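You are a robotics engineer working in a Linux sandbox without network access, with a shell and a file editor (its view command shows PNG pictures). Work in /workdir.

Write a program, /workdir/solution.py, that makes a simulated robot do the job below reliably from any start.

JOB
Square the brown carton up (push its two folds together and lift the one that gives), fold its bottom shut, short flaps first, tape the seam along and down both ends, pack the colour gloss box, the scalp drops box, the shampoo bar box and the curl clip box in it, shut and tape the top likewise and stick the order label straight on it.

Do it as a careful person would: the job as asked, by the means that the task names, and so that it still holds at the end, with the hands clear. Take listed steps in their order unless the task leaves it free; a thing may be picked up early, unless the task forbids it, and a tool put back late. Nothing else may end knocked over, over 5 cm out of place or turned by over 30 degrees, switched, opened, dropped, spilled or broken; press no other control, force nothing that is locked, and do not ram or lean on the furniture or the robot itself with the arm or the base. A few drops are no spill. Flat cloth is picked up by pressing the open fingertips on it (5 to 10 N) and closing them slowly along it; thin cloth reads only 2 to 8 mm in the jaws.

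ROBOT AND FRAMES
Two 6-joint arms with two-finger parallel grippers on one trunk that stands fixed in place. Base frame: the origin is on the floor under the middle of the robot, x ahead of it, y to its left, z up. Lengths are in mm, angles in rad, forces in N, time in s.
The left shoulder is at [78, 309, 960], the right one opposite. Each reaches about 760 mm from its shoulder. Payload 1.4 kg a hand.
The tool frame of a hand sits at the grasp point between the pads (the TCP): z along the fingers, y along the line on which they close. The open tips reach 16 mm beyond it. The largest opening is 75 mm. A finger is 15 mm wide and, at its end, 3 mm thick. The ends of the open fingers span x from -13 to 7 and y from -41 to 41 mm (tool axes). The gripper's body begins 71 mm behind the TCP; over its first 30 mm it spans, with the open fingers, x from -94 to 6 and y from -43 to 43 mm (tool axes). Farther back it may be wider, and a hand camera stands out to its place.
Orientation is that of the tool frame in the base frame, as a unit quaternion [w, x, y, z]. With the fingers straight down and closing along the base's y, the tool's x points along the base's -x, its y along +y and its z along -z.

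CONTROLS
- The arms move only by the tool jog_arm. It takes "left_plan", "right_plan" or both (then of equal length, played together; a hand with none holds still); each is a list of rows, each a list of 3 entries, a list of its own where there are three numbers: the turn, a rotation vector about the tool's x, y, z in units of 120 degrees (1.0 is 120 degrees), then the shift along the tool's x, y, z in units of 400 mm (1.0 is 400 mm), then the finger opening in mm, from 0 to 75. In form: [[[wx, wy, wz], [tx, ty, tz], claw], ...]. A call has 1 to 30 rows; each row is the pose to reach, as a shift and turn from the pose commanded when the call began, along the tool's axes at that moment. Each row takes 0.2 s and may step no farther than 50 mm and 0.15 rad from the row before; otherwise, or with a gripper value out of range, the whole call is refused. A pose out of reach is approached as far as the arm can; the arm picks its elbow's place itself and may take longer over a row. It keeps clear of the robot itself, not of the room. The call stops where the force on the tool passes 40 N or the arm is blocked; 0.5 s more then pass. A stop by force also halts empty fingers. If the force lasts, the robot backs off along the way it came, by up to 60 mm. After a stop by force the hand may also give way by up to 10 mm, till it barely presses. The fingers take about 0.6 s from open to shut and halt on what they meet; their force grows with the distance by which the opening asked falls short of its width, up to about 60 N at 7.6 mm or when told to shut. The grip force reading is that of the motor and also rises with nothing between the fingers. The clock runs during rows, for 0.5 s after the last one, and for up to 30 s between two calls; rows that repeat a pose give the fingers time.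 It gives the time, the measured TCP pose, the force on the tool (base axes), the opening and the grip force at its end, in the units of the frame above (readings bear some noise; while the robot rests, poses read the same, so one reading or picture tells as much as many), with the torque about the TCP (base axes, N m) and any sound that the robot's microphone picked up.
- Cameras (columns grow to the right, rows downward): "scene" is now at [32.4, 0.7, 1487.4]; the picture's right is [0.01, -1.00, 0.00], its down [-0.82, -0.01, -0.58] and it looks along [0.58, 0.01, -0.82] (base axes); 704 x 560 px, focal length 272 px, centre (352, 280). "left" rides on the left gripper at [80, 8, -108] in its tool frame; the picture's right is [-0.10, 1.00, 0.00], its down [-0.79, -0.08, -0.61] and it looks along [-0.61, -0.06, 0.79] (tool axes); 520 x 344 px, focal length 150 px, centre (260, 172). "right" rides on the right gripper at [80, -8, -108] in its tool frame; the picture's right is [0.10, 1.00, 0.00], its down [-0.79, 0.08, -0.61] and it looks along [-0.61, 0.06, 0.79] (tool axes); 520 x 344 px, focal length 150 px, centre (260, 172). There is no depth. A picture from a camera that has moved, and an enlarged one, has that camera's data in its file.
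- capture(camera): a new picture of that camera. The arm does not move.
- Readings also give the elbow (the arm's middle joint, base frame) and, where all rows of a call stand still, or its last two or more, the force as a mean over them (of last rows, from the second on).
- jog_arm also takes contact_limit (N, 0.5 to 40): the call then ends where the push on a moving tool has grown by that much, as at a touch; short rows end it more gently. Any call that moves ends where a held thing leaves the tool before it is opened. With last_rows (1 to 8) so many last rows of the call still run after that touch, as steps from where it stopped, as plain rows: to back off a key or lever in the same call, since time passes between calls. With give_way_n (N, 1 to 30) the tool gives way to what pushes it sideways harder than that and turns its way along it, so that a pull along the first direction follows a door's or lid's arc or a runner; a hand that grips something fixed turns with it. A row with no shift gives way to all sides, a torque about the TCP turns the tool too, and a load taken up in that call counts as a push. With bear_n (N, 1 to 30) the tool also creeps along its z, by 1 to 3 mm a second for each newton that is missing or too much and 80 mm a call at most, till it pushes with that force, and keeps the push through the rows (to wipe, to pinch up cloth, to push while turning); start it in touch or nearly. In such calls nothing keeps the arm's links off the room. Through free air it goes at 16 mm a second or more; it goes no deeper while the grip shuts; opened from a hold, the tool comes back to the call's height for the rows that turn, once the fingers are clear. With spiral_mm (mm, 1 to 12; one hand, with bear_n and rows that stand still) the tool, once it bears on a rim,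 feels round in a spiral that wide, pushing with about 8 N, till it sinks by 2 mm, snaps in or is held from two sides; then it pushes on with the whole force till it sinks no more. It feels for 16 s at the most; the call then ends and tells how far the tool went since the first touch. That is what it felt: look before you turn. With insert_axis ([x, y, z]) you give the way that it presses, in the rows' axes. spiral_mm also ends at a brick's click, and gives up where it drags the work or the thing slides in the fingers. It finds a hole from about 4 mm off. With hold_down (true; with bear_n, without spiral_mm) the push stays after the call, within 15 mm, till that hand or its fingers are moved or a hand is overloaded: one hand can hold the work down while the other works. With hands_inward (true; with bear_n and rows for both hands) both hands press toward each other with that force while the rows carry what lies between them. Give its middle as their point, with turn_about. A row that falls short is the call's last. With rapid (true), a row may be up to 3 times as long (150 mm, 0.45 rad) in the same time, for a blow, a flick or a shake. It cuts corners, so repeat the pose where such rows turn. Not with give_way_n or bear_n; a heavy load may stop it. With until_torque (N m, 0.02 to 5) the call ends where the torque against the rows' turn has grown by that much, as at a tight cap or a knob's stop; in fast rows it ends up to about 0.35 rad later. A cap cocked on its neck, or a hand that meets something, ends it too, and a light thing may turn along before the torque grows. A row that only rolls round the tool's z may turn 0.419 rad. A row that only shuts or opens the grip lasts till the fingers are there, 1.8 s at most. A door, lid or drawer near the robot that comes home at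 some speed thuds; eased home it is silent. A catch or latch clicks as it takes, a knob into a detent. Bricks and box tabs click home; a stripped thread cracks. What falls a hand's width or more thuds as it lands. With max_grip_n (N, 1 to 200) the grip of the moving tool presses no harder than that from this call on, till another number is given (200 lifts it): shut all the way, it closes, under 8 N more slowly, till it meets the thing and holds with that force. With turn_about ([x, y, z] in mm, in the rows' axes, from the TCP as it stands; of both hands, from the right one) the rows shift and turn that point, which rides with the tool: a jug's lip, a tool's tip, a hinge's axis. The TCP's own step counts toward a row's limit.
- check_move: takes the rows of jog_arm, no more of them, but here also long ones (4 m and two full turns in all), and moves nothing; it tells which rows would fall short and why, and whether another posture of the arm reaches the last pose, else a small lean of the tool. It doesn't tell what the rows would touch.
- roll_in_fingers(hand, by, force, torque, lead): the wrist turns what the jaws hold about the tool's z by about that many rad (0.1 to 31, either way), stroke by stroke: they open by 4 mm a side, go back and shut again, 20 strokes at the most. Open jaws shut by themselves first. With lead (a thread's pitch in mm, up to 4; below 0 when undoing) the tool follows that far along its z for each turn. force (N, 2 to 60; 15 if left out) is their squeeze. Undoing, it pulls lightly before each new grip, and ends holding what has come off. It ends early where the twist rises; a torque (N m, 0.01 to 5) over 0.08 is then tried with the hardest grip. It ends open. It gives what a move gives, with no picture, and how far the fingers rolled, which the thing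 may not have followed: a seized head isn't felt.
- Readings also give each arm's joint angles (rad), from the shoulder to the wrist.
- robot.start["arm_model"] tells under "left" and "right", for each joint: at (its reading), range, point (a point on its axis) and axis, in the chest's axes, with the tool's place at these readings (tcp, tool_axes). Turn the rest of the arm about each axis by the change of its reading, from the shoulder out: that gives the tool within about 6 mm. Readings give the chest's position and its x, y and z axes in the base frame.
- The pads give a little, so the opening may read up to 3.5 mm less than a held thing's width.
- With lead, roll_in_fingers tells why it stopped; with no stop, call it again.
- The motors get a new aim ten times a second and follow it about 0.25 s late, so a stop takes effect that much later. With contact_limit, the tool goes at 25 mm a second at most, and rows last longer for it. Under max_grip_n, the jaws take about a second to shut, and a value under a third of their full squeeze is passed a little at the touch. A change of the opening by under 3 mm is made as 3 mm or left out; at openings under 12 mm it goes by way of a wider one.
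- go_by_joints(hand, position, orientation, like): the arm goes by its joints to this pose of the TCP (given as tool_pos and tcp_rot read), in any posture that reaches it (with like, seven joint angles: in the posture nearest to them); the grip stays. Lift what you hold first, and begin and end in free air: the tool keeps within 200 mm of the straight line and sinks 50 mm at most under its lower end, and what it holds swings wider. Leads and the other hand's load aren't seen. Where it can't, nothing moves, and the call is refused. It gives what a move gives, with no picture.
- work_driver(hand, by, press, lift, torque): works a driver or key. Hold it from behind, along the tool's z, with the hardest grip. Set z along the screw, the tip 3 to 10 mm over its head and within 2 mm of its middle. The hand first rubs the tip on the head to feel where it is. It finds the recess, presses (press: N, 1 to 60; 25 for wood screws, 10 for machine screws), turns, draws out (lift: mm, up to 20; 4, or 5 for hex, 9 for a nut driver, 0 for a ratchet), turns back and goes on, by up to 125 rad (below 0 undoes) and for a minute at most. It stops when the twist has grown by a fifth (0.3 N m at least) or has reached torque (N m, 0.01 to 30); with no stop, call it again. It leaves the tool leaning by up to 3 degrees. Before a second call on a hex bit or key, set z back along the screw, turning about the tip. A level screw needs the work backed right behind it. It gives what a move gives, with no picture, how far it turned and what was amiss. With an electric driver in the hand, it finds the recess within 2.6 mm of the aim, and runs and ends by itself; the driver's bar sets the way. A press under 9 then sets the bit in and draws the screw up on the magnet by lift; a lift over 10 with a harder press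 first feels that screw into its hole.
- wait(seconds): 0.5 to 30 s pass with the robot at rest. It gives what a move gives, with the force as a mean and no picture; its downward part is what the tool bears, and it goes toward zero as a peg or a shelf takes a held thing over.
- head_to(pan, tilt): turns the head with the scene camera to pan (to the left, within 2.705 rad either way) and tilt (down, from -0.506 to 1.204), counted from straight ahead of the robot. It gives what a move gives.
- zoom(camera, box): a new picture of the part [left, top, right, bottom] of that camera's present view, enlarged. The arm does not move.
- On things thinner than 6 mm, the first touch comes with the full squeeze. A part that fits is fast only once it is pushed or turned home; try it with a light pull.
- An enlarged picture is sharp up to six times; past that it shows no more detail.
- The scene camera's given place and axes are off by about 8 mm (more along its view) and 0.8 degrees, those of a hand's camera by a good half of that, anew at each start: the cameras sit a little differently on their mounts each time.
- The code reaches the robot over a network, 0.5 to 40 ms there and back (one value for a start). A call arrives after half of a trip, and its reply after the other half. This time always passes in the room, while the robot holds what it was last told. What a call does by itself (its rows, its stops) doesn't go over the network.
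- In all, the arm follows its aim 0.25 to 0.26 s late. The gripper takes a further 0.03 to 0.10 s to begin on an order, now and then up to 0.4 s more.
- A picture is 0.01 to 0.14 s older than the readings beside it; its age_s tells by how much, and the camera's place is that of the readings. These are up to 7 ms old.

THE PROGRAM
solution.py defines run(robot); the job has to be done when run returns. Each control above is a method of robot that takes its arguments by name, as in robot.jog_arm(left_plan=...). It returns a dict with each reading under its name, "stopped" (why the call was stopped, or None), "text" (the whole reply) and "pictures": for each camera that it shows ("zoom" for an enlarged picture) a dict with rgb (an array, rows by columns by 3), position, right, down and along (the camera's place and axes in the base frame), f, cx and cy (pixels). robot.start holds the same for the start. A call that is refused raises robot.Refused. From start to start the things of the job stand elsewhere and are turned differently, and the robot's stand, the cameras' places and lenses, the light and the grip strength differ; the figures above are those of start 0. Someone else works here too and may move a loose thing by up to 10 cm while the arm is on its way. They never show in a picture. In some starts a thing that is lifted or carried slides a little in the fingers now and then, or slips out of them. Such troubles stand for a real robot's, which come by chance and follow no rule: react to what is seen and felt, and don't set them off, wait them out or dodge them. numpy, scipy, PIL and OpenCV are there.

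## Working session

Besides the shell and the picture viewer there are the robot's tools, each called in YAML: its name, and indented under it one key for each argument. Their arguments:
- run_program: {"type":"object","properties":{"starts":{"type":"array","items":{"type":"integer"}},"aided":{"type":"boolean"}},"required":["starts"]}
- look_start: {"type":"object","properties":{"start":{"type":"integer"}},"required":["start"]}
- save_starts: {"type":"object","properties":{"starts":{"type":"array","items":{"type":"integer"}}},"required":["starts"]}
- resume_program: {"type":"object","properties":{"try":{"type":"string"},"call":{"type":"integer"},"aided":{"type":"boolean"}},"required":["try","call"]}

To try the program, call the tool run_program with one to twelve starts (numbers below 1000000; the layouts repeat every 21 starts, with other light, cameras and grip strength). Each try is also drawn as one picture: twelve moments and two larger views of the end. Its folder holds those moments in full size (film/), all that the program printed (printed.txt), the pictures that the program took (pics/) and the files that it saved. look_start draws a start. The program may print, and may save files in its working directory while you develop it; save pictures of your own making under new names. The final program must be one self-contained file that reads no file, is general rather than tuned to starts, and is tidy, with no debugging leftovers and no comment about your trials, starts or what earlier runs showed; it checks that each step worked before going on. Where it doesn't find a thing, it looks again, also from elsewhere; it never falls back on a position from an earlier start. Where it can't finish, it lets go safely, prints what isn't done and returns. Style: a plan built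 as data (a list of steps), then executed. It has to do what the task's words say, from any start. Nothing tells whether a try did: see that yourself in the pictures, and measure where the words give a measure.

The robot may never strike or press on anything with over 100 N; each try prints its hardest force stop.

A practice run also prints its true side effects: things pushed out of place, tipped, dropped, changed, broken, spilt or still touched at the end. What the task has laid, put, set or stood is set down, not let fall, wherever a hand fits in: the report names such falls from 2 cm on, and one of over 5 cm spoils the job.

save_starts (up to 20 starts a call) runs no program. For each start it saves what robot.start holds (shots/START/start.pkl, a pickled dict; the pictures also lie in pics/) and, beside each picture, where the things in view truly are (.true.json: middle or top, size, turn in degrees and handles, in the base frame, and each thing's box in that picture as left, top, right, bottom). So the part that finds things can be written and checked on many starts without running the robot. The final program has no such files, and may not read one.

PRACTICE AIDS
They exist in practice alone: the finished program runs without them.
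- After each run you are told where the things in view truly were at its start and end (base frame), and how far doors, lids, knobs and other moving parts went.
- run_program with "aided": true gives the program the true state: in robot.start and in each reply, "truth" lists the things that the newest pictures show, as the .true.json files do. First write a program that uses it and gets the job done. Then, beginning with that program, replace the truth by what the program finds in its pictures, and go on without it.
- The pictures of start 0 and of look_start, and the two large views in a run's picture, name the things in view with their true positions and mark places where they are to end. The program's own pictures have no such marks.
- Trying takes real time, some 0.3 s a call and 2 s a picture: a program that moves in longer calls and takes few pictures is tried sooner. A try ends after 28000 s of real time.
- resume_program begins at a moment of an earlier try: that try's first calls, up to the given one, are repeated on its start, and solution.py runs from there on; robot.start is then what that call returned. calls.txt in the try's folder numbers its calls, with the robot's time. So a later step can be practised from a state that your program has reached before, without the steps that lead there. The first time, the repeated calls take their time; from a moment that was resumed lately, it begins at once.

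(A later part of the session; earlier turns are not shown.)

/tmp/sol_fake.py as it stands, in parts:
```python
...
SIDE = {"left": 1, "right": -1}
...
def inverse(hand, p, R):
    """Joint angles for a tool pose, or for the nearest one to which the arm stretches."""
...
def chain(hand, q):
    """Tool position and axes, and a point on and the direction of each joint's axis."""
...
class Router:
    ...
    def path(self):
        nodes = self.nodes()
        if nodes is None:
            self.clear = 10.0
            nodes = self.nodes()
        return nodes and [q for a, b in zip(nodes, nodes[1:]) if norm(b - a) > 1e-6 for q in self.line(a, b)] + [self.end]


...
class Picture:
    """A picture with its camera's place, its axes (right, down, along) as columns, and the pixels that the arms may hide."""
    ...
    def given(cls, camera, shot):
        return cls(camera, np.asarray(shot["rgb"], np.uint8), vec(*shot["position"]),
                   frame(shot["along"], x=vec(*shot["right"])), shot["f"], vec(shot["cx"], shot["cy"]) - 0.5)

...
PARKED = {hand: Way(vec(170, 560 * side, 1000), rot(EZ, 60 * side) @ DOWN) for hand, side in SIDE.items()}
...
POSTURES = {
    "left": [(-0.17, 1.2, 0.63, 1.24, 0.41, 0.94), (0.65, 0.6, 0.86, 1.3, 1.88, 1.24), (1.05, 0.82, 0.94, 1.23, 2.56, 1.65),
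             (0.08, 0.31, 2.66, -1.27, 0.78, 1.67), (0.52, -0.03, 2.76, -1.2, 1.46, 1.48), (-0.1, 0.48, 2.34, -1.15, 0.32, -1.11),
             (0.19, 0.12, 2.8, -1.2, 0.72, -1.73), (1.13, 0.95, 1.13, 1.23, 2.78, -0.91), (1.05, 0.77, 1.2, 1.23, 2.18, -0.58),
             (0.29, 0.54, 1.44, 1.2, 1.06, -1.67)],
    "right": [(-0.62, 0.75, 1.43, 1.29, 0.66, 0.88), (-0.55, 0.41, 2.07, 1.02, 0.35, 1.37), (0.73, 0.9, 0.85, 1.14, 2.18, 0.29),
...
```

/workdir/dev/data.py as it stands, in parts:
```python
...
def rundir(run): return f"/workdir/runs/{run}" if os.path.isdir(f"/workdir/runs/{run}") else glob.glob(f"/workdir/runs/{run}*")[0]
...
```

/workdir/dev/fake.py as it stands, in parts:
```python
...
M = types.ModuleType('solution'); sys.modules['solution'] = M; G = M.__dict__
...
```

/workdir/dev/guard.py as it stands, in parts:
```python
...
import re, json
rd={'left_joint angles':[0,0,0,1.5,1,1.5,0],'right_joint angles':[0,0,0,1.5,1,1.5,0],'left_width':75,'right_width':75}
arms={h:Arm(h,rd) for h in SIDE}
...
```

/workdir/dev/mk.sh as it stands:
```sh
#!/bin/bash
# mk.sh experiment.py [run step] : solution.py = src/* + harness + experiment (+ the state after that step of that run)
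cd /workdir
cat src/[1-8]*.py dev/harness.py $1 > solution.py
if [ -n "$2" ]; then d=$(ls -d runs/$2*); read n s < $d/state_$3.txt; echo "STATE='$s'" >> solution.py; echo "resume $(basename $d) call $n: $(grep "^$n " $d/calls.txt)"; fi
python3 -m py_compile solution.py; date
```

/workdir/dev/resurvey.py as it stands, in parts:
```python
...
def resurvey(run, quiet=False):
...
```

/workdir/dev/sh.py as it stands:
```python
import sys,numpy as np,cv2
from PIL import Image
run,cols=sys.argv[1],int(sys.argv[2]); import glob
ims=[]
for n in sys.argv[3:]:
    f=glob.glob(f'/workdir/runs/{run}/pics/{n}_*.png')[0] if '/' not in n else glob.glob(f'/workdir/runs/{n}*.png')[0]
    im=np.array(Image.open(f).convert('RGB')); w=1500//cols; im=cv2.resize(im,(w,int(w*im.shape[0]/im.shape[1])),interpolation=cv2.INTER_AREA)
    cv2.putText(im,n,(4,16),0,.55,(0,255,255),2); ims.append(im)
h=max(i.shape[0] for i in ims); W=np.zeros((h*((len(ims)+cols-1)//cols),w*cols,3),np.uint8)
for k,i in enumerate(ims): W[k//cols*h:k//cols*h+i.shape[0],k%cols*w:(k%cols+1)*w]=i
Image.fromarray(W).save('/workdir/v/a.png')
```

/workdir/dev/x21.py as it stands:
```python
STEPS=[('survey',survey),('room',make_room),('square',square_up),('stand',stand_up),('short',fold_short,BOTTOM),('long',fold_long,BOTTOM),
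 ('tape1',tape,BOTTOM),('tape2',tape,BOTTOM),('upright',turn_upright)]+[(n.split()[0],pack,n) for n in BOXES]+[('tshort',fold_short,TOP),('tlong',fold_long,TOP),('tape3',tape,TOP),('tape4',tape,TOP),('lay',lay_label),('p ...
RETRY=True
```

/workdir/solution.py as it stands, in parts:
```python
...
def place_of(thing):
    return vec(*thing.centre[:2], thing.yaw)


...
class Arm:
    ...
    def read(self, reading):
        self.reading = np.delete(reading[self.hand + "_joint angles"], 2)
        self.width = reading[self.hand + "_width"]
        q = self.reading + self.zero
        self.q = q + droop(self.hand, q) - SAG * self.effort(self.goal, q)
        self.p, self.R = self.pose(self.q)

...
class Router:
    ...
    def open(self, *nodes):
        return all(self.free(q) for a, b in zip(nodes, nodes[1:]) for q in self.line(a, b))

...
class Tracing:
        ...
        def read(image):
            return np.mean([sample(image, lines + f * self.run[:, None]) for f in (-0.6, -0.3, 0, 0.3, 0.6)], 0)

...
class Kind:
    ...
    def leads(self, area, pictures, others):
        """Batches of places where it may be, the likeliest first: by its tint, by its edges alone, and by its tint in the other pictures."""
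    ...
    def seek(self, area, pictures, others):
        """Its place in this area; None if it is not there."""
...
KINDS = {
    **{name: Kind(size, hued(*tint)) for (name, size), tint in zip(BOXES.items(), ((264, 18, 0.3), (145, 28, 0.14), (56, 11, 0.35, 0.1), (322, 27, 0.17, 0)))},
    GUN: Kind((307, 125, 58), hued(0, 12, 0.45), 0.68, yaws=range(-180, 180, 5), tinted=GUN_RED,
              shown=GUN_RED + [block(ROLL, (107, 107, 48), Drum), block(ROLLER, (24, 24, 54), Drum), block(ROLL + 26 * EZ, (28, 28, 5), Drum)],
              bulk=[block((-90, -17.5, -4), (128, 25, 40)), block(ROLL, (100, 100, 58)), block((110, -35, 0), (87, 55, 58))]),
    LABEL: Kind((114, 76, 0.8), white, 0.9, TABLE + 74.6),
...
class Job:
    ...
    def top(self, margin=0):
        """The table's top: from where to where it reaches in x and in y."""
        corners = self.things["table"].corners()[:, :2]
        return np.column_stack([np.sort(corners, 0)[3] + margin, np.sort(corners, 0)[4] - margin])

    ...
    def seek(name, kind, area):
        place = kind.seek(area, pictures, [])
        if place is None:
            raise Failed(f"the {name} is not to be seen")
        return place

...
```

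View /workdir/v/a.png

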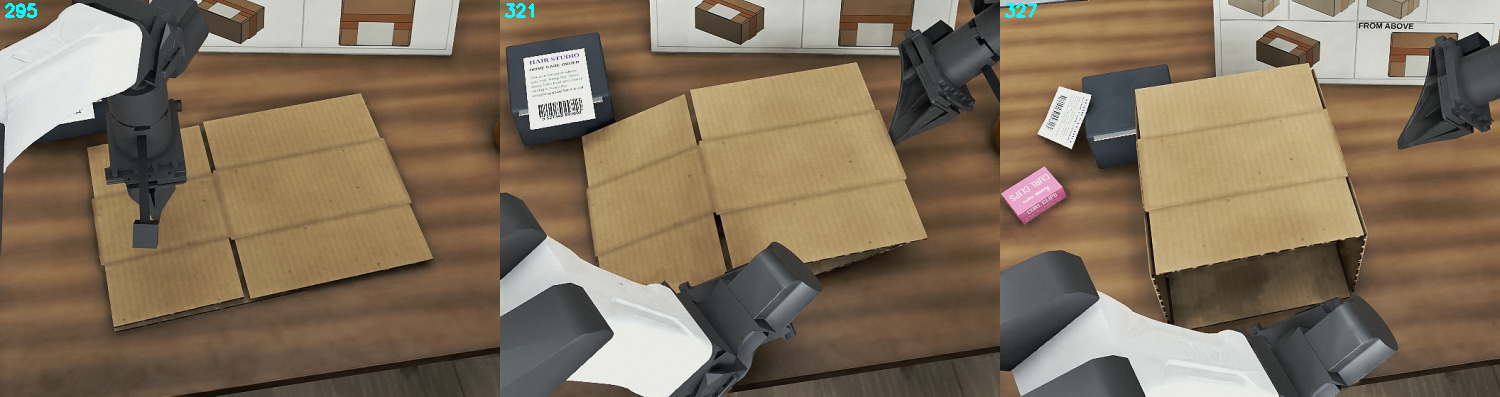

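```bash
cd /workdir && python3 dev/sh.py 116_start123 3 122 007 116_start132/pics/007 116_start130/pics/1340_ 116_start130/pics/1354_ 116_start130/pics/1329_ 116_start130/pics/1339_ 116_start130/pics/1358_ 116_start130/pics/1372_; ls runs/116_start130/pics | grep png | sort -n | tail -36 | head -12 | tr '\n' ' '; ls runs/116_start126/pics | grep png | sort -n | tail -22 | tr '\n' ' '; sed -n '/^class Picture/,$p' src/40_eyes.py; sed -n '/^def find/,/^def fit_carton/p' src/60_job.py; ls dev/*.py | tr '\n' ' '
```

```text
1247_zoom.png 1252_right.png 1275_right.png 1288_zoom.png 1289_zoom.png 1294_zoom.png 1295_zoom.png 1296_zoom.png 1312_zoom.png 1316_zoom.png 1329_zoom.png 1339_zoom.png 1449_zoom.png 1450_zoom.png 1454_zoom.png 1455_zoom.png 1456_zoom.png 1471_zoom.png 1483_zoom.png 1498_zoom.png 1502_zoom.png 1516_zoom.png 1526_zoom.png 1527_zoom.png 1541_zoom.png 1545_zoom.png 1560_zoom.png 1561_zoom.png 1562_zoom.png 1585_zoom.png 1586_zoom.png 1587_zoom.png 1593_zoom.png 1616_zoom.png class Picture:
    """A picture with its camera's place, its axes (right, down, along) as columns, and the pixels that the arms may hide."""
    camera: str
    rgb: np.ndarray
    p: np.ndarray
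    R: np.ndarray
    f: float
    c: np.ndarray
    hidden: np.ndarray = None

    @classmethod
    def given(cls, camera, shot):
        return cls(camera, np.asarray(shot["rgb"], np.uint8), vec(*shot["position"]),
                   frame(shot["along"], x=vec(*shot["right"])), shot["f"], vec(shot["cx"], shot["cy"]) - 0.5)

    @property
    def size(self):
        return np.array(self.rgb.shape[1::-1])

    @cached_property
    def hsv(self):
        return cv2.cvtColor(cv2.GaussianBlur(self.rgb / np.float32(255), (0, 0), 1), cv2.COLOR_RGB2HSV).transpose(2, 0, 1)

    @cached_property
    def tones(self):
        """Brightness and, magnified, two colour differences, all as ratios."""
        logs = np.log(cv2.GaussianBlur(self.rgb.astype(np.float32), (0, 0), 0.7) + 25)
        return logs @ np.float32([(0.33, 2, 0.5), (0.33, -2, 0.5), (0.33, 0, -1)])

    def depth(self, points):
        return (points - self.p) @ self.R[:, 2]

    def pixels(self, points):
        d = (points - self.p) @ self.R
        return self.c + self.f * d[..., :2] / np.maximum(d[..., 2:], 1)

    def beyond(self, pixels):
        """Points far out on the rays through these pixels."""
        return self.p + 3000 * ((pixels - self.c) / self.f @ self.R[:, :2].T + self.R[:, 2])

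    def covered(self, spheres):
        """The pixels in which any of the spheres shows."""
        mask = np.zeros(self.rgb.shape[:2], np.uint8)
        ring = np.array([heading(a) for a in range(0, 360, 30)])
        for *centre, radius in spheres:
            if self.depth(vec(*centre)) > radius + 2:
                rim = centre + radius * ring @ frame(centre - self.p, y=self.R[:, 1]).T
                cv2.fillConvexPoly(mask, np.clip(self.pixels(rim), -9999, 9999).astype(np.int32), 1)
        return mask > 0


class Eyes:
    """Takes pictures and tells where they were truly taken from."""

    def __init__(self, body):
        self.body = body
        self.whole = {camera: Picture.given(camera, shot) for camera, shot in body.robot.start["pictures"].items()}
        self.mounts = {"scene": (ZERO, np.eye(3))}
        for hand, arm in body.arms.items():
            p, R = chain(hand, arm.reading)[:2]
            self.mounts[hand] = (self.whole[hand].p - p) @ R, R.T @ self.whole[hand].R

    def placed(self, picture):
        bearer = self.body.arms.get(picture.camera, self.whole["scene"])
        offset, axes = self.mounts[picture.camera]
        return replace(picture, p=bearer.p + bearer.R @ offset, R=bearer.R @ axes)

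    def correct(self, mounts, joints):
        self.mounts = mounts
        for hand, arm in self.body.arms.items():
            arm.zero, arm.shift = joints[hand]
            arm.read(self.body.last)
            arm.goal = replace(arm.goal, p=arm.p, R=arm.R)

    def turn_head(self, pan, tilt):
        self.body.take(self.body.robot.head_to(pan=pan, tilt=tilt))
        self.whole["scene"] = Picture.given("scene", self.body.robot.capture(camera="scene")["pictures"]["scene"])

    def look(self, camera, target=None, span=None):
        """A new picture: the whole view, or one so many mm wide round the target."""
        if camera in SIDE:
            self.body.wait(0.5)
        if target is None:
            shot = self.body.robot.capture(camera=camera)["pictures"][camera]
        else:
            whole = self.placed(self.whole[camera])
            half = whole.size / 2 * np.clip(span * whole.f / max(whole.depth(target), 1) / whole.size[0], 1 / 6, 1)
            middle = np.clip(whole.pixels(target), half, whole.size - half)
            box = np.r_[middle - half, middle + half].round().astype(int).tolist()
            shot = self.body.robot.zoom(camera=camera, box=box)["pictures"]["zoom"]
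        picture = self.placed(Picture.given(camera, shot))
        return replace(picture, hidden=picture.covered(self.body.spheres()))


def sample(image, pixels):
    return cv2.remap(image, pixels.astype(np.float32), None, cv2.INTER_LINEAR, borderMode=cv2.BORDER_REPLICATE)


def landmarks(picture):
    """Marks that can be told again from elsewhere: their rays in the camera's axes, and what they look like.

    They are sought in a stereographic copy, where a wide lens does not stretch them.
    """
    scale = 2 * picture.f * (1.0 if picture.camera == "scene" else 2.2)
    rim = (np.array(list(product((0, 0.5, 1), repeat=2))) * picture.size - picture.c) / picture.f
    rim = scale * rim / (1 + np.sqrt(1 + (rim**2).sum(1, keepdims=True)))

    def rays(xy):
        s = (xy + rim.min(0)) / scale
        n = (s**2).sum(-1, keepdims=True)
        return np.concatenate([2 * s, 1 - n], -1) / (1 + n)

    grid = rays(np.stack(np.meshgrid(*map(np.arange, np.ptp(rim, axis=0))), -1))
    source = (grid[..., :2] / grid[..., 2:] * picture.f + picture.c).astype(np.float32)
    grey = cv2.remap(cv2.cvtColor(picture.rgb, cv2.COLOR_RGB2GRAY), source, None, cv2.INTER_CUBIC)
    mask = cv2.erode(cv2.remap(255 * (~picture.hidden).astype(np.uint8), source, None, cv2.INTER_NEAREST), np.ones((9, 9), np.uint8))
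    marks, looks = cv2.SIFT_create(2500, contrastThreshold=0.02, enable_precise_upscale=True).detectAndCompute(grey, mask)
    if looks is None:
        return np.empty((0, 3)), np.empty((0, 128), np.float32)
    return rays(np.array([mark.pt for mark in marks])), np.sqrt(looks / looks.sum(1, keepdims=True))


def skew(p, ray, other_p, other_ray):
    """By what angle two rays miss each other."""
    base = (other_p - p) / np.linalg.norm(other_p - p, axis=-1, keepdims=True)
    normal, other_normal = np.cross(base, ray), np.cross(base, other_ray)
    return (normal * other_ray).sum(-1) / np.sqrt((normal**2 + other_normal**2).sum(-1) + 1e-4)


def pair_up(pictures, marks):
    """The marks seen in two pictures from different places: the two pictures' numbers and the two rays."""
    pairs = []
    for a, b in combinations(range(len(pictures)), 2):
        if norm(pictures[a].p - pictures[b].p) < 60 or min(len(marks[a][0]), len(marks[b][0])) < 8:
            continue
        unlike = 1 - marks[a][1] @ marks[b][1].T
        i, j = np.arange(len(unlike)), unlike.argmin(1)
        best, second = np.partition(unlike, 1, axis=1)[:, :2].T
        rays, other_rays = marks[a][0], marks[b][0][j]
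        good = (unlike.argmin(0)[j] == i) & (best < 0.6 * second) & (best < 0.12)
        good &= np.abs(skew(pictures[a].p, rays @ pictures[a].R.T, pictures[b].p, other_rays @ pictures[b].R.T)) < 0.17
        if good.sum() >= 8:
            pairs.append((np.full(good.sum(), a), np.full(good.sum(), b), rays[good], other_rays[good]))
    if not pairs:
        raise Failed("the cameras show nothing in common")
    return [np.concatenate(part) for part in zip(*pairs)]


def adjust(poses, doubt, pairs):
    """The errors, each about as large as its doubt, for which the cameras' poses make the pairs of rays meet; and how many then do."""
    a, b, rays, other_rays = pairs
    x = np.zeros(len(doubt))
    columns = np.hstack([6 * a[:, None] + np.arange(6), 6 * b[:, None] + np.arange(6)]).ravel()
    for slack in (0.08, 0.05, 0.03, 0.015, 0.008, 0.004, 0.003, 0.002, 0.002, 0.002):
        p, R = poses(x * doubt)
        nudged = [poses((x + 0.01 * step) * doubt) for step in np.eye(len(x))]
        motion = np.array([np.hstack([p2 - p, rotvec(R2 @ R.transpose(0, 2, 1))]).ravel() for p2, R2 in nudged]).T / 0.01
        u, v = np.einsum("nij,nj->ni", R[a], rays), np.einsum("nij,nj->ni", R[b], other_rays)
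        miss = skew(p[a], u, p[b], v)
        by_shift = [(skew(p[a] + 1e-3 * axis, u, p[b], v) - miss) / 1e-3 for axis in np.eye(3)]
        by_turn = [(skew(p[a], u + 1e-6 * np.cross(axis, u), p[b], v) - miss) / 1e-6 for axis in np.eye(3)]
        by_other_turn = [(skew(p[a], u, p[b], v + 1e-6 * np.cross(axis, v)) - miss) / 1e-6 for axis in np.eye(3)]
        weight = 1 / (1 + (miss / slack)**2) / slack / 3
        slopes = np.column_stack(by_shift + by_turn + [-s for s in by_shift] + by_other_turn) * weight[:, None]
        J = sparse.csr_matrix((slopes.ravel(), columns, np.arange(0, slopes.size + 1, 12)), shape=(len(miss), 6 * len(p)))
        x -= np.linalg.solve(motion.T @ (J.T @ J).toarray() @ motion + np.eye(len(x)), motion.T @ (J.T @ (miss * weight)) + x)
    met = np.abs(miss) < 0.004
    return x * doubt, np.bincount(np.r_[a[met], b[met]], minlength=len(p))


def calibrate(eyes, shots):
    """Find the errors of the joints, of the arms' places and of the cameras' mounts from pictures of the same things.

    Each shot is a picture, the joint readings of the arm that took it, and its landmarks. It gives the pictures with their true places.
    """
    arms, pictures = eyes.body.arms, [picture for picture, _, _ in shots]
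    mount_doubt, arm_doubt = vec(3, 3, 3, 0.007, 0.007, 0.007), vec(0.012, 0.012, 0.012, 0.05, 0.04, 0.04, 10, 10, 6)
    doubt = np.r_[2 * mount_doubt, mount_doubt, mount_doubt, arm_doubt, arm_doubt]

    def errors(x):
        parts = np.split(x, (6, 12, 18, 27))
        mounts = {camera: (eyes.mounts[camera][0] + e[:3], turned(e[3:]) @ eyes.mounts[camera][1]) for camera, e in zip(("scene", *SIDE), parts)}
        return mounts, {hand: (arms[hand].zero + e[:6], arms[hand].shift + e[6:]) for hand, e in zip(SIDE, parts[3:])}

    def poses(x):
        mounts, joints = errors(x)
        out = []
        for picture, reading, _ in shots:
            p, R = eyes.whole["scene"].p, eyes.whole["scene"].R
            if picture.camera in SIDE:
                zero, shift = joints[picture.camera]
                p, R = chain(picture.camera, reading + zero + droop(picture.camera, reading))[:2]
                p = p + shift
            out.append((p + R @ mounts[picture.camera][0], R @ mounts[picture.camera][1]))
        return [np.array(part) for part in zip(*out)]

    x, met = adjust(poses, doubt, pair_up(pictures, [marks for _, _, marks in shots]))
    log('met', met)
    if min(sum(count > 40 for count, picture in zip(met, pictures) if picture.camera == hand) for hand in SIDE) < 7:
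        raise Failed("the cameras do not agree")
    placed = [replace(picture, p=p, R=R) for picture, p, R in zip(pictures, *poses(x))]
    eyes.correct(*errors(x))
    return placed


def find(job, name):
    thing = job.things[name]
    kind, place, others = kind_for(name, thing), place_of(thing), job.screens(name)
    for picture, reach in glances(job, kind.parts(place), 320 + max(kind.size)):
        found = kind.confirm(place, [picture], others)
        if found is None:
            found = kind.seek(round_about(place, reach), [picture], others)
        if found is not None and clearance(kind.parts(found), [job.things["leaflet"]]) > -25:
            job.things[name] = kind.at(*found)
            return job.things[name]
    raise Failed(f"the {name} is not to be seen")


def seen_from(job, hand, name, thing):
    """The exact place of a thing that should lie here, as the hand over it sees it; None if it is not there."""
    kind = replace(kind_for(name, thing), foot=thing.centre[2] - thing.size[2] / 2)
    found = kind.confirm(np.r_[place_of(thing), 0], [job.eyes.look(hand, thing.centre, 2.2 * max(thing.size))], job.screens(name))
    return None if found is None else kind.at(*found)


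def scan_flap(job, carton, picture, key):
    """The carton with this flap at the angle at which its free edges lie best on the picture's; those that show on its crease tell nothing."""
    others = [solid for solid in carton.solids() if norm(solid.centre - carton.flap(*key).centre) > 1] + job.screens("carton")
    across = unit(np.cross(carton.wall(key[0]).axes[:, 0], carton.hinge(*key)[0] - picture.p))

    def support(angle):
        flaps = [carton.folded(key[:1], key[1], angle).flap(*key)]
        tracing = Tracing(picture, flaps, others, None, 12)
        free = ramp(np.abs((tracing.points(flaps) - picture.p) @ across), 5, 10)
        return free @ (tracing.scores(np.zeros(len(free))) - 0.4) - abs(angle - carton.flaps[key]) / 12

    return carton.folded(key[:1], key[1], max(range(-20, 93 + 26 * (key[0] in SHORT), 2), key=support))


def fit_carton(job, known, picture, flaps, shear):
dev/cal.py dev/cal2.py dev/cal3.py dev/cal4.py dev/cal5.py dev/cal6.py dev/cal7.py dev/cases.py dev/clean.py dev/colours.py dev/core.py dev/cset.py dev/data.py dev/design.py dev/diag.py dev/e1.py dev/e10.py dev/e11.py dev/e12.py dev/e13.py dev/e13b.py dev/e14.py dev/e2.py dev/e3.py dev/e4.py dev/e5.py dev/e6.py dev/e7.py dev/e8.py dev/e9.py dev/fake.py dev/fit.py dev/guard.py dev/harness.py dev/ik.py dev/imp.py dev/inject.py dev/kin.py dev/lay.py dev/layouts.py dev/lib0.py dev/longs.py dev/mont.py dev/pics.py dev/reach.py dev/reach2.py dev/replay.py dev/resurvey.py dev/sh.py dev/shorts.py dev/sol_110.py dev/sol_116.py dev/spoil.py dev/sub.py dev/tr.py dev/vis.py dev/x0.py dev/x1.py dev/x10.py dev/x11.py dev/x12.py dev/x13.py dev/x14.py dev/x15.py dev/x16.py dev/x17.py dev/x18.py dev/x19.py dev/x2.py dev/x20.py dev/x21.py dev/x22.py dev/x23.py dev/x24.py dev/x25.py dev/x26.py dev/x3.py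 dev/x30.py dev/x31.py dev/x32.py dev/x33.py dev/x34.py dev/x35.py dev/x4.py dev/x5.py dev/x6.py dev/x7.py dev/x8.py dev/x9.py dev/xlabel.py dev/xlay.py dev/xp.py dev/xprobe.py 
```

View /workdir/v/a.png

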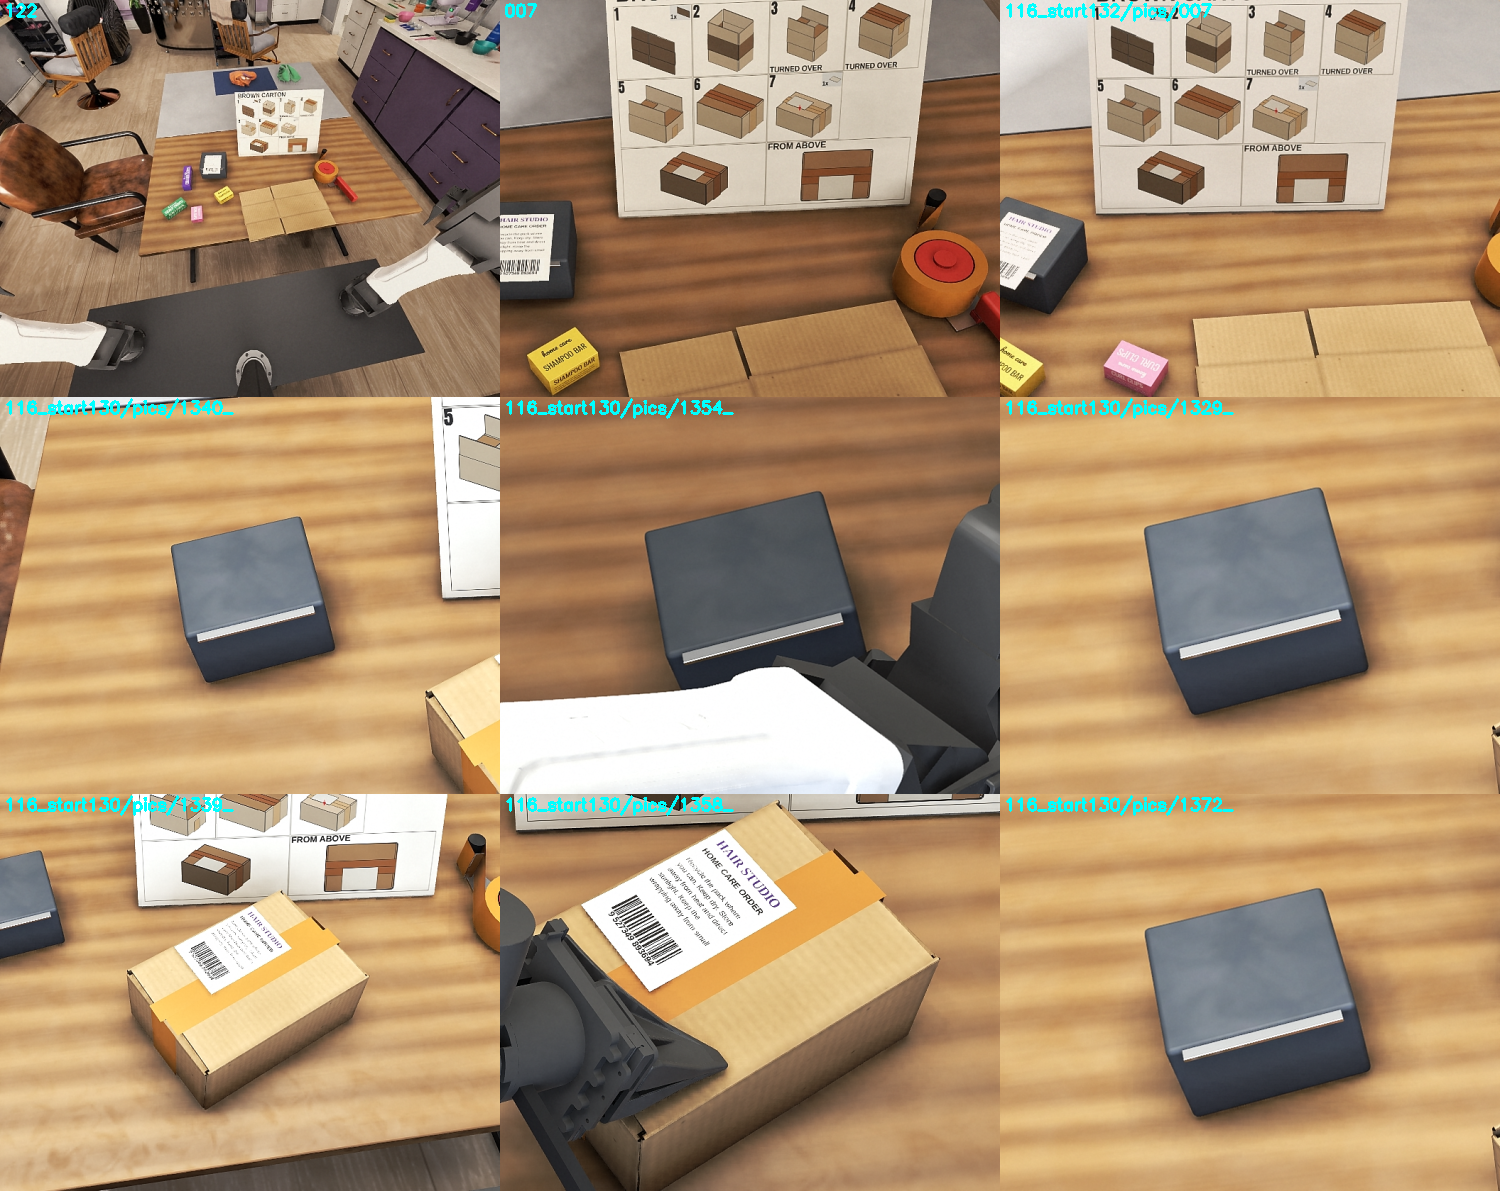

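```bash
cd /workdir && cat dev/resurvey.py; dev/mk.sh dev/x21.py; cp solution.py /tmp/sol_h.py; cp dev/sol_116.py solution.py; grep -n "white" src/*.py; sed -n '/^def glances/,/^def find/p' src/60_job.py; grep -n "solution.py" dev/resurvey.py dev/replay.py dev/fake.py dev/mk.sh; python3 dev/sh.py 116_start126 4 1456 1471 1483 1498
```

```text
"""survey() again on the pictures that a run took: job, pictures = resurvey(run)"""
exec(open('/workdir/dev/data.py').read())
def resurvey(run, quiet=False):
    D=load(run)[:25]; cache=f'/tmp/rs_{run}.pkl'
    class R: pass
    r=R(); r.start=dict(scalars(D[0]['read']),pictures={'scene':D[0]['shot'],'left':D[4]['shot'],'right':D[14]['shot']})
    job=Job(r); last=job.body.last; L=[]; M.log=lambda *a:L.append(a)
    for h,a in job.body.arms.items():
        d=D[4 if h=='left' else 14]; g=Picture.given(h,d['shot']); p,Rr=chain(h,np.delete(d['read'][h+'_joint angles'],2))[:2]; job.eyes.mounts[h]=((g.p-p)@Rr,Rr.T@g.R)
    keep={}
    def look_round(job):
        if os.path.exists(cache):
            out,mounts,joints=pickle.load(open(cache,'rb')); job.eyes.correct(mounts,joints); return out
        shots=[]
        for d in D[1:24]:
            p=placed(job,d); shots.append((p,job.body.arms[p.camera].reading if p.camera in SIDE else None,landmarks(p)))
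        job.body.take(last); out=calibrate(job.eyes,shots)
        pickle.dump((out,job.eyes.mounts,{h:(a.zero,a.shift) for h,a in job.body.arms.items()}),open(cache,'wb')); return out
    M.look_round=look_round; job.eyes.look=lambda c,*a:(lambda p:(job.body.take(last),p)[1])(placed(job,D[24]))
    sl=M.__dict__.setdefault('_sl',M.set_level)
    def set_level(job,p): keep['p']=sl(job,p); return keep['p']
    M.set_level=set_level; err=None
    try: survey(job)
    except Failed as e: err=e
    T={t['name']:t for t in D[24]['truth'] or []}
    if not quiet: print(run,err,[l[2] for l in L if 'confirm' in l[0]],[(job.things[n].centre[:2]-T[n]['centre'][:2]).round().tolist() for n in BOXES if n in job.things and n in T],place_of(job.carton),flush=True)
    return job,keep.get('p')
if __name__=='__main__':
    os.chdir('/tmp')
    for run in sys.argv[1:]: resurvey(run)
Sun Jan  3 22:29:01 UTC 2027
src/45_fit.py:12:    Where strong light washes a pale colour out, the second saturation will do; if that is 0, so will white.
src/45_fit.py:32:def white(picture):
src/45_fit.py:248:    LABEL: Kind((114, 76, 0.8), white, 0.9, TABLE + 74.6),
src/45_fit.py:250:    "leaflet": Kind((193, 420, 265), white, 0.6, yaws=range(-30, 31, 3), shown=[EASEL], tinted=[block((-45, 0, -125), (110, 430, 2))],
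src/78_label.py:84:    """See that the label's place on the feeder is no longer white, as far as the arms leave it open to view."""
src/78_label.py:87:    log('   feeder', sample(white(picture) * ~picture.hidden, picture.pixels(points)).mean())
src/78_label.py:88:    if sample(white(picture) * ~picture.hidden, picture.pixels(points)).mean() > 0.5:
def glances(job, solids, span, movable=tuple(SIDE)):
    """Pictures in which a thing should show, each with how far from its last place to seek it there:
    one close up from the head, and if the arms are free a wide one and one from each hand, high over all that may stand on the table."""
    yield clear_picture(job, solids, span, movable), 120
    if len(movable) == 2:
        middle = np.mean([solid.centre for solid in solids], 0)
        job.park()
        yield job.eyes.look("scene", middle, span + 500), 330
        for hand in SIDE:
            with suppress(Failed):
                yield view(job, hand, middle, unit(level(middle - shoulder_of(hand))) - 1.2 * EZ, 450, 1000, [ABOVE_THE_TABLE]), 330


def find(job, name):
dev/fake.py:1:"""Dry run of solution.py on a perfect robot from the surveyed layouts: fake.py K [last step]"""
dev/fake.py:6:exec(compile(open('/tmp/sol_fake.py').read(), 'solution.py', 'exec'), G)
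dev/mk.sh:2:# mk.sh experiment.py [run step] : solution.py = src/* + harness + experiment (+ the state after that step of that run)
dev/mk.sh:4:cat src/[1-8]*.py dev/harness.py $1 > solution.py
dev/mk.sh:5:if [ -n "$2" ]; then d=$(ls -d runs/$2*); read n s < $d/state_$3.txt; echo "STATE='$s'" >> solution.py; echo "resume $(basename $d) call $n: $(grep "^$n " $d/calls.txt)"; fi
dev/mk.sh:6:python3 -m py_compile solution.py; date
```

View /workdir/v/a.png

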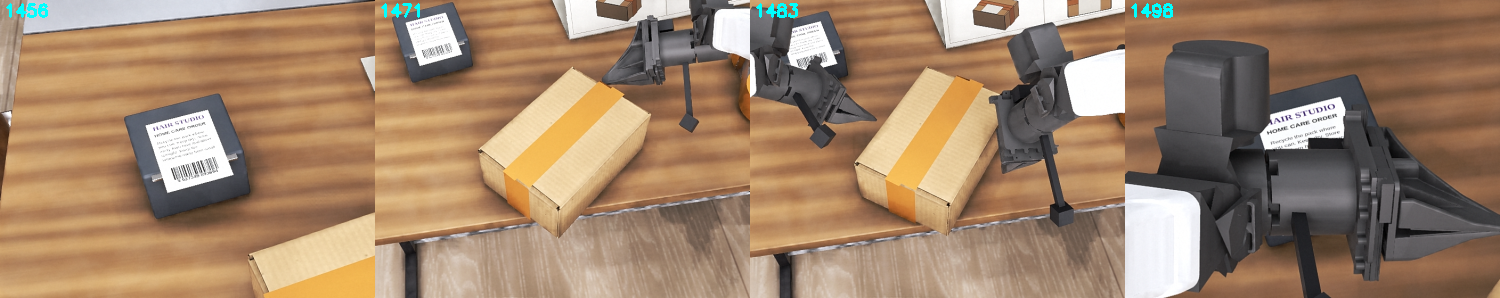

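```bash
cd /workdir && cp /tmp/sol_h.py solution.py && cat dev/data.py && cat > /tmp/lf.py <<'E'
import sys
src=open('/workdir/dev/resurvey.py').read().split("if __name__")[0]
exec(src)
os.chdir('/tmp')
for run in sys.argv[1:]:
    job,pics=resurvey(run)
    M.log=lambda *a:print('   ',*a)
    k=KINDS['leaflet']; (near, far), (right, left) = job.top(); area=((near + 300, far - 70), (right + 200, left - 200))
    print('table',place_of(job.things['table']),area)
    for g in k.leads(area,pics,[]): print('lead',np.array(g).round().tolist())
    print(k.seek(area,pics,[]))
E
export OMP_NUM_THREADS=1; time (python3 /tmp/lf.py 116_start123 > /tmp/l1.txt 2>&1 & python3 /tmp/lf.py 116_start132 > /tmp/l2.txt 2>&1; wait); cat /tmp/l1.txt /tmp/l2.txt; grep -ho '"name": "carton leaflet"[^}]*' shots/{18,6}/pics/*scene*.true.json shots/{18,6}/*.true.json 2>/dev/null | cut -c1-200; grep -n "leaflet" dev/layouts.py dev/fake.py | head
```

```text
exec(open('/workdir/dev/imp.py').read())
from s import *
import json,glob,time,pickle,os,sys
from PIL import Image
def rundir(run): return f"/workdir/runs/{run}" if os.path.isdir(f"/workdir/runs/{run}") else glob.glob(f"/workdir/runs/{run}*")[0]
def load(run):
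    d=rundir(run)
    rows=[json.loads(l) for l in open(d+'/truth.jsonl')]
    fs=sorted(glob.glob(d+'/pics/*.png'),key=lambda f:int(os.path.basename(f).split('_')[0])); fs=[f for f in fs if not os.path.basename(f).startswith('000')]
    out=[]; k=len(fs)-1
    for r in rows[::-1]:
        want='zoom' if r['call']=='zoom' else r['args']['camera']
        while not fs[k].endswith(want+'.png'): k-=1
        f=fs[k]; k-=1
        j=json.load(open(f[:-4]+'.json')); j['rgb']=np.array(Image.open(f).convert('RGB'))
        out.append(dict(name=os.path.basename(f)[:-4],cam=r['args']['camera'],shot=j,read=r['read'],truth=r['truth'],n=r['n'],call=r['call']))
    return out[::-1]
class Still:
    def __init__(s,start): s.start=start
def start_of(run):
    d=rundir(run); P={}
    for c in ('scene','left','right'):
        j=json.load(open(f'{d}/pics/000_{c}.json')); j['rgb']=np.array(Image.open(f'{d}/pics/000_{c}.png').convert('RGB')); P[c]=j
    return P
def restore(run,step='cal'):
    import base64
    n,s=open(rundir(run)+f'/state_{step}.txt').read().split()
    return thaw(pickle.loads(base64.b64decode(s))[2])
def placed(job,d):
    job.body.take(scalars(d['read'])); p=job.eyes.placed(Picture.given(d['cam'],d['shot'])); return replace(p,hidden=p.covered(job.body.spheres()))
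def draw(im,pic,solids,col=(255,0,0),k=1):
    for s in solids:
        c=s.corners()
        if pic.depth(c).min()<20: continue
        u=(pic.pixels(c)+.5)*k-.5
        for bit in (1,2,4):
            for i in range(8):
                if not i&bit: cv2.line(im,tuple((u[i]*16).astype(int).tolist()),tuple((u[i|bit]*16).astype(int).tolist()),col,1,cv2.LINE_AA,4)
    return im
def sheet(ims,cols,name='a',w=None):
    w=w or 1500//cols; ims=[cv2.resize(i,(w,int(w*i.shape[0]/i.shape[1])),interpolation=cv2.INTER_AREA) for i in ims]; h=max(i.shape[0] for i in ims)
    W=np.zeros((h*((len(ims)+cols-1)//cols),w*cols,3),np.uint8)
    for k,i in enumerate(ims): W[k//cols*h:k//cols*h+i.shape[0],k%cols*w:(k%cols+1)*w]=i
    Image.fromarray(W).save(f'/workdir/v/{name}.png')
def scalars(r): return {k:(v[0] if len(v)==1 else v) for k,v in r.items()}
RUNS=['060_start0','061_start1','060_start2']+[f'061_start{k}' for k in range(3,14)]+['060_start20']

def traced(pic,solids,k=2,box=None,col=(0,255,255)):
    im=cv2.resize(pic.rgb,None,fx=k,fy=k,interpolation=cv2.INTER_CUBIC); t=Tracing(pic,solids,[],None,3)
    for a,r in zip(t.at,t.run): cv2.line(im,tuple((((a-r/4+.5)*k-.5)*16).astype(int).tolist()),tuple((((a+r/4+.5)*k-.5)*16).astype(int).tolist()),col,1,cv2.LINE_AA,4)
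    if box and len(t.at):
        c=(t.at.min(0)+t.at.max(0))/2*k; h=np.ptp(t.at,axis=0).max()*k*.6+6
        im=cv2.getRectSubPix(im,(int(2*h),int(2*h)),tuple(c.tolist()))
    return im
Traceback (most recent call last):
  File "/tmp/lf.py", line 6, in <module>
    job,pics=resurvey(run)
             ~~~~~~~~^^^^^
  File "<string>", line 4, in resurvey
  File "<string>", line 8, in load
FileNotFoundError: [Errno 2] No such file or directory: '/workdir/runs/116_start123/truth.jsonl'
Traceback (most recent call last):
  File "/tmp/lf.py", line 6, in <module>
    job,pics=resurvey(run)
             ~~~~~~~~^^^^^
  File "<string>", line 4, in resurvey
  File "<string>", line 8, in load
FileNotFoundError: [Errno 2] No such file or directory: '/workdir/runs/116_start132/truth.jsonl'
real	0m0.785s
user	0m0.875s
sys	0m0.194s
```

save_starts:
  starts: [123,132]

```text
shots/123: start.pkl, pics/000_scene.true.json, pics/000_right.true.json, pics/000_left.true.json
shots/132: start.pkl, pics/000_scene.true.json, pics/000_right.true.json, pics/000_left.true.json
```

```bash
cd /workdir && cat > dev/resurvey2.py <<'E'
"""resurvey for clean runs: joints from the given camera places"""
exec(open('/workdir/dev/resurvey.py').read().split("if __name__")[0])
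from scipy.optimize import least_squares
_load=load
def load(run):
    run,_,rep=run.partition('@'); d=rundir(run); rep=int(rep or 0)
    if os.path.exists(d+'/truth.jsonl'): return _load(run)
    S=pickle.load(open(f"/workdir/shots/{run.split('start')[1]}/start.pkl",'rb'))
    fs=sorted(glob.glob(d+'/pics/*.png'),key=lambda f:int(os.path.basename(f).split('_')[0]))[3:][25*rep:25*rep+25]
    read={k:list(np.atleast_1d(v)) for k,v in S.items() if k.startswith(('left_','right_')) or k=='t'}
    mount={}
    for h in SIDE:
        g=Picture.given(h,S['pictures'][h]); p,R=chain(h,np.delete(S[h+'_joint angles'],2))[:2]; mount[h]=((g.p-p)@R,R.T@g.R)
    out=[]; count={h:0 for h in SIDE}
    for f in fs:
        j=json.load(open(f[:-4]+'.json')); j['rgb']=np.array(Image.open(f).convert('RGB')); cam=f[:-4].split('_')[-1].replace('zoom','scene')
        r=dict(read); r['left_joint angles']=[-1.14,.23,0,1.5,1.41,1.57,-.1]; r['right_joint angles']=[1.14,.23,0,1.5,1.41,1.57,.1]
        if cam in SIDE:
            g=Picture.given(cam,j)
            def res(q):
                p,R=chain(cam,q)[:2]; return np.r_[p+R@mount[cam][0]-g.p,200*(R@mount[cam][1]-g.R).ravel()]
            q=least_squares(res,POSTURES[cam][count[cam]]).x; count[cam]+=1; r[cam+'_joint angles']=list(np.insert(q,2,0))
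        out.append(dict(name=os.path.basename(f)[:-4],cam=cam,shot=j,read=r,truth=None))
    return out
E
sed -i "s#src=open('/workdir/dev/resurvey.py').read().split(\"if __name__\")\[0\]#src=open('/workdir/dev/resurvey2.py').read()#" /tmp/lf.py
export OMP_NUM_THREADS=1; time (python3 /tmp/lf.py 116_start123 > /tmp/l1.txt 2>&1 & python3 /tmp/lf.py 116_start132 > /tmp/l2.txt 2>&1; wait); cat /tmp/l1.txt /tmp/l2.txt; python3 - <<'E'
import json,glob
for f in glob.glob('/workdir/shots/1[23][23]/**/*.true.json',recursive=True):
    j=json.load(open(f)); 
    for t in (j if isinstance(j,list) else j.get('things',[])):
        if 'leaflet' in t['name']: print(f,t)
E
ls /tmp/rs_*.pkl | wc -l
```

```text
116_start123 the things of the job are not to be seen [] [] [ 0.  0. 90.]
Traceback (most recent call last):
  File "/tmp/lf.py", line 8, in <module>
    k=KINDS['leaflet']; (near, far), (right, left) = job.top(); area=((near + 300, far - 70), (right + 200, left - 200))
                                                     ~~~~~~~^^
  File "solution.py", line 1300, in top
    corners = self.things["table"].corners()[:, :2]
              ~~~~~~~~~~~^^^^^^^^^
KeyError: 'table'
116_start132 the things of the job are not to be seen [] [] [ 0.  0. 90.]
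Traceback (most recent call last):
  File "/tmp/lf.py", line 8, in <module>
    k=KINDS['leaflet']; (near, far), (right, left) = job.top(); area=((near + 300, far - 70), (right + 200, left - 200))
                                                     ~~~~~~~^^
  File "solution.py", line 1300, in top
    corners = self.things["table"].corners()[:, :2]
              ~~~~~~~~~~~^^^^^^^^^
KeyError: 'table'
18
real	0m23.892s
user	0m41.270s
sys	0m1.359s
```

```bash
cd /workdir && grep -n "def read" -A14 src/20_arms.py; cat > /tmp/lg.py <<'E'
exec(open('/workdir/dev/resurvey2.py').read())
D=load('116_start123'); print([d['name'] for d in D]); print(np.round(D[4]['read']['left_joint angles'],2), np.round(D[14]['read']['right_joint angles'],2))
out,mounts,joints=pickle.load(open('/tmp/rs_116_start123.pkl','rb')); print(joints, mounts['scene'], [round(p.hidden.mean(),2) for p in out]); print({k:v for k,v in D[24]['shot'].items() if k!='rgb'},{k:v for k,v in D[0]['shot'].items() if k!='rgb'})
S=pickle.load(open('/workdir/shots/123/start.pkl','rb')); print(list(S))
E
python3 /tmp/lg.py; head -c 600 shots/123/pics/000_scene.true.json; grep -n "look_round\|set_level\|def survey" dev/harness.py dev/x21.py
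```

```text
155:    def read(self, reading):
156-        self.reading = np.delete(reading[self.hand + "_joint angles"], 2)
157-        self.width = reading[self.hand + "_width"]
158-        q = self.reading + self.zero
159-        self.q = q + droop(self.hand, q) - SAG * self.effort(self.goal, q)
160-        self.p, self.R = self.pose(self.q)
161-
162-    def pose(self, q):
163-        p, R = chain(self.hand, q)[:2]
164-        return p + self.shift, R
165-
166-    def solve(self, way):
167-        return inverse(self.hand, way.p - self.shift, way.R)
168-
169-    def margin(self, way):
['006_scene', '007_zoom', '008_zoom', '009_zoom', '014_left', '019_left', '024_left', '029_left', '034_left', '040_left', '045_left', '051_left', '056_left', '061_left', '070_right', '075_right', '082_right', '088_right', '094_right', '099_right', '104_right', '109_right', '114_right', '118_right', '122_scene']
[-0.2  1.2  0.   0.6  1.2  0.4  0.9] [-0.6  0.7  0.   1.4  1.3  0.7  0.9]
{'left': (array([-0. , -0. ,  0. , -0. , -0. , -0.1]), array([ 3.5, -2. , -0. ])), 'right': (array([ 0.,  0., -0.,  0.,  0.,  0.]), array([7.4, 0.2, 0.9]))} (array([-0.1,  3.7, -1.6]), array([[ 1., -0., -0.],
       [ 0.,  1.,  0.],
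       [ 0., -0.,  1.]])) [np.float64(0.13), np.float64(0.47), np.float64(0.45), np.float64(0.15), np.float64(0.15), np.float64(0.15), np.float64(0.15), np.float64(0.15), np.float64(0.15), np.float64(0.22), np.float64(0.15), np.float64(0.15), np.float64(0.15), np.float64(0.15), np.float64(0.15), np.float64(0.15), np.float64(0.15), np.float64(0.15), np.float64(0.15), np.float64(0.15), np.float64(0.15), np.float64(0.15), np.float64(0.15)]
{'position': [31.8, -11.8, 1487.8], 'right': [-0.1494, -0.9888, 0.0], 'down': [-0.8047, 0.1216, -0.581], 'along': [0.5745, -0.0868, -0.8139], 'f': 283.9, 'cx': 352.0, 'cy': 280.0, 'age_s': 0.032} {'position': [31.8, -11.8, 1487.8], 'right': [-0.1494, -0.9888, 0.0], 'down': [-0.8047, 0.1216, -0.5811], 'along': [0.5746, -0.0868, -0.8138], 'f': 283.9, 'cx': 352.0, 'cy': 280.0, 'age_s': 0.05}
['stopped', 'text', 't', 'left_tool_pos', 'left_tcp_rot', 'left_force', 'left_torque', 'left_width', 'left_grasp_force', 'left_joint angles', 'left_elbow', 'right_tool_pos', 'right_tcp_rot', 'right_force', 'right_torque', 'right_width', 'right_grasp_force', 'right_joint angles', 'right_elbow', 'chest position', 'chest axes', 'head pan, tilt', 'pictures', 'arm_model']
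{"time_s": 0.0, "things": [{"name": "brown carton", "centre": [459.0, -154.0, 742.0], "size": [220.0, 96.0, 4.0], "yaw": -88.0, "tilt": 0, "foot_top_z": [740.0, 743.0]}, {"name": "colour gloss box", "centre": [697.0, 190.0, 758.0], "size": [36.0, 125.0, 36.0], "yaw": -93.0, "tilt": 0, "foot_top_z": [740.0, 776.0], "box": [284, 288, 301, 322]}, {"name": "brown carton inside", "top": [417.0, -155.0, 818.0], "size": [208.0, 138.0], "yaw": -88.0}, {"name": "scalp drops box", "centre": [531.0, 243.0, 758.0], "size": [36.0, 100.0, 36.0], "yaw": -144.0, "tilt": 0, "foot_top_z": [740.0, 776.0], "box":
```

```bash
cd /workdir && python3 - <<'E'
s=open('dev/resurvey2.py').read()
s=s.replace("r['left_joint angles']=[-1.14,.23,0,1.5,1.41,1.57,-.1]; r['right_joint angles']=[1.14,.23,0,1.5,1.41,1.57,.1]","r.update({h+'_joint angles':list(np.insert(np.ravel(inverse(h,PARKED[h].p,PARKED[h].R)[0])[:6] if isinstance(inverse(h,PARKED[h].p,PARKED[h].R),tuple) else inverse(h,PARKED[h].p,PARKED[h].R),2,0)) for h in SIDE})")
open('dev/resurvey2.py','w').write(s)
E
rm /tmp/rs_116*; grep -n "^PARKED" -A1 src/*.py; grep -n "^def inverse" -A3 src/*.py; export OMP_NUM_THREADS=1; time (python3 /tmp/lf.py 116_start123 > /tmp/l1.txt 2>&1 & python3 /tmp/lf.py 116_start132 > /tmp/l2.txt 2>&1; wait); cat /tmp/l1.txt /tmp/l2.txt; grep -oh "carton leaflet middle[^;]*" runs/*_start{18,39,60,81,102,6,27,48,69,90,111}/*.txt 2>/dev/null | sort | uniq -c
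```

```text
src/60_job.py:3:PARKED = {hand: Way(vec(170, 560 * side, 1000), rot(EZ, 60 * side) @ DOWN) for hand, side in SIDE.items()}
src/60_job.py-4-ABOVE_THE_TABLE = standing(620, -100, TABLE, 0, (700, 760, HEIGHT + 2 * FLAP))
src/20_arms.py:21:def inverse(hand, p, R):
src/20_arms.py-22-    """Joint angles for a tool pose, or for the nearest one to which the arm stretches."""
src/20_arms.py-23-    s = SIDE[hand]
src/20_arms.py-24-    z = R[:, 2]
116_start123 the leaflet is not to be seen [0.81, 0.34, 0.28] [] [ 0.  0. 90.]
table [ 443.6 -203.3   -6.1] ((np.float64(459.61312033180104), np.float64(657.6132567140216)), (np.float64(-562.5267943868314), np.float64(155.9562812817469)))
lead []
lead []
lead [[438.0, -246.0, 3.0]]
lead []
lead []
lead []
lead []
lead []
lead []
lead []
lead [[535.0, 138.0, -15.0]]
lead []
lead []
lead []
lead []
       confirm [ 434.3 -252.8    1.4] 0.34
       confirm [548.3 133.2 -15.9] 0.28
None
116_start132 None [0.69, 1.14, 1.36, 0.89, 1.11, 1.06, 1.08, 1.08, 0.81] [] [ 484.6 -318.6   85.5]
table [ 698.2 -272.2    0.1] ((np.float64(648.8390835722918), np.float64(977.5231437188036)), (np.float64(-671.8464593936915), np.float64(127.38543331278623)))
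lead [[895.0, -265.0, -9.0], [907.0, -21.0, 30.0], [995.0, -353.0, 0.0], [824.0, 84.0, 30.0], [907.0, -182.0, -12.0], [873.0, -409.0, -12.0]]
lead [[895.0, -265.0, -45.0], [895.0, -265.0, -27.0], [895.0, -265.0, 9.0], [895.0, -265.0, 27.0], [895.0, -265.0, 45.0], [907.0, -21.0, -6.0], [907.0, -21.0, 12.0], [907.0, -21.0, 48.0], [907.0, -21.0, 66.0], [907.0, -21.0, 84.0]]
lead [[916.0, -265.0, -6.0]]
lead [[895.0, -265.0, -9.0], [907.0, -182.0, -12.0], [995.0, -353.0, 0.0], [879.0, -353.0, -9.0], [912.0, -27.0, 30.0], [868.0, -93.0, 12.0]]
lead [[890.0, -364.0, -6.0], [895.0, -315.0, -6.0], [912.0, -182.0, -9.0]]
lead [[901.0, -259.0, -6.0], [884.0, -392.0, -6.0], [907.0, -193.0, -9.0], [851.0, 89.0, 21.0], [862.0, -32.0, 6.0]]
lead [[884.0, -276.0, -6.0], [907.0, -110.0, -9.0], [879.0, -398.0, -3.0], [890.0, -226.0, -3.0], [940.0, -5.0, 30.0]]
lead [[967.0, -370.0, 30.0], [901.0, -254.0, 30.0], [884.0, -414.0, 0.0], [884.0, -353.0, 0.0], [851.0, -220.0, 27.0], [912.0, -547.0, 27.0]]
lead [[890.0, -265.0, -9.0], [873.0, -392.0, -6.0], [901.0, -193.0, -9.0], [857.0, 84.0, 18.0], [868.0, -32.0, 6.0]]
lead [[951.0, -315.0, 30.0], [929.0, -276.0, 30.0], [884.0, -342.0, -6.0]]
lead [[901.0, -259.0, -6.0], [912.0, -165.0, -6.0], [890.0, -375.0, -6.0], [873.0, 84.0, 15.0]]
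lead [[990.0, -425.0, -3.0], [907.0, -226.0, 30.0], [990.0, -370.0, -6.0], [890.0, -320.0, -9.0]]
lead [[895.0, -259.0, -6.0], [901.0, -193.0, -6.0], [879.0, -392.0, -6.0], [912.0, -110.0, -6.0]]
lead [[890.0, -259.0, -6.0], [901.0, -182.0, -6.0], [879.0, -386.0, -6.0], [895.0, 62.0, 3.0]]
lead [[895.0, -259.0, -6.0], [967.0, -198.0, -30.0], [1001.0, -320.0, 3.0], [879.0, -392.0, -9.0], [840.0, 73.0, 21.0], [912.0, -176.0, -9.0]]
       confirm [ 908.8 -260.3   -6.6] 1.14
[ 908.8 -260.3   -6.6]
real	1m10.716s
user	1m41.191s
sys	0m1.673s
```

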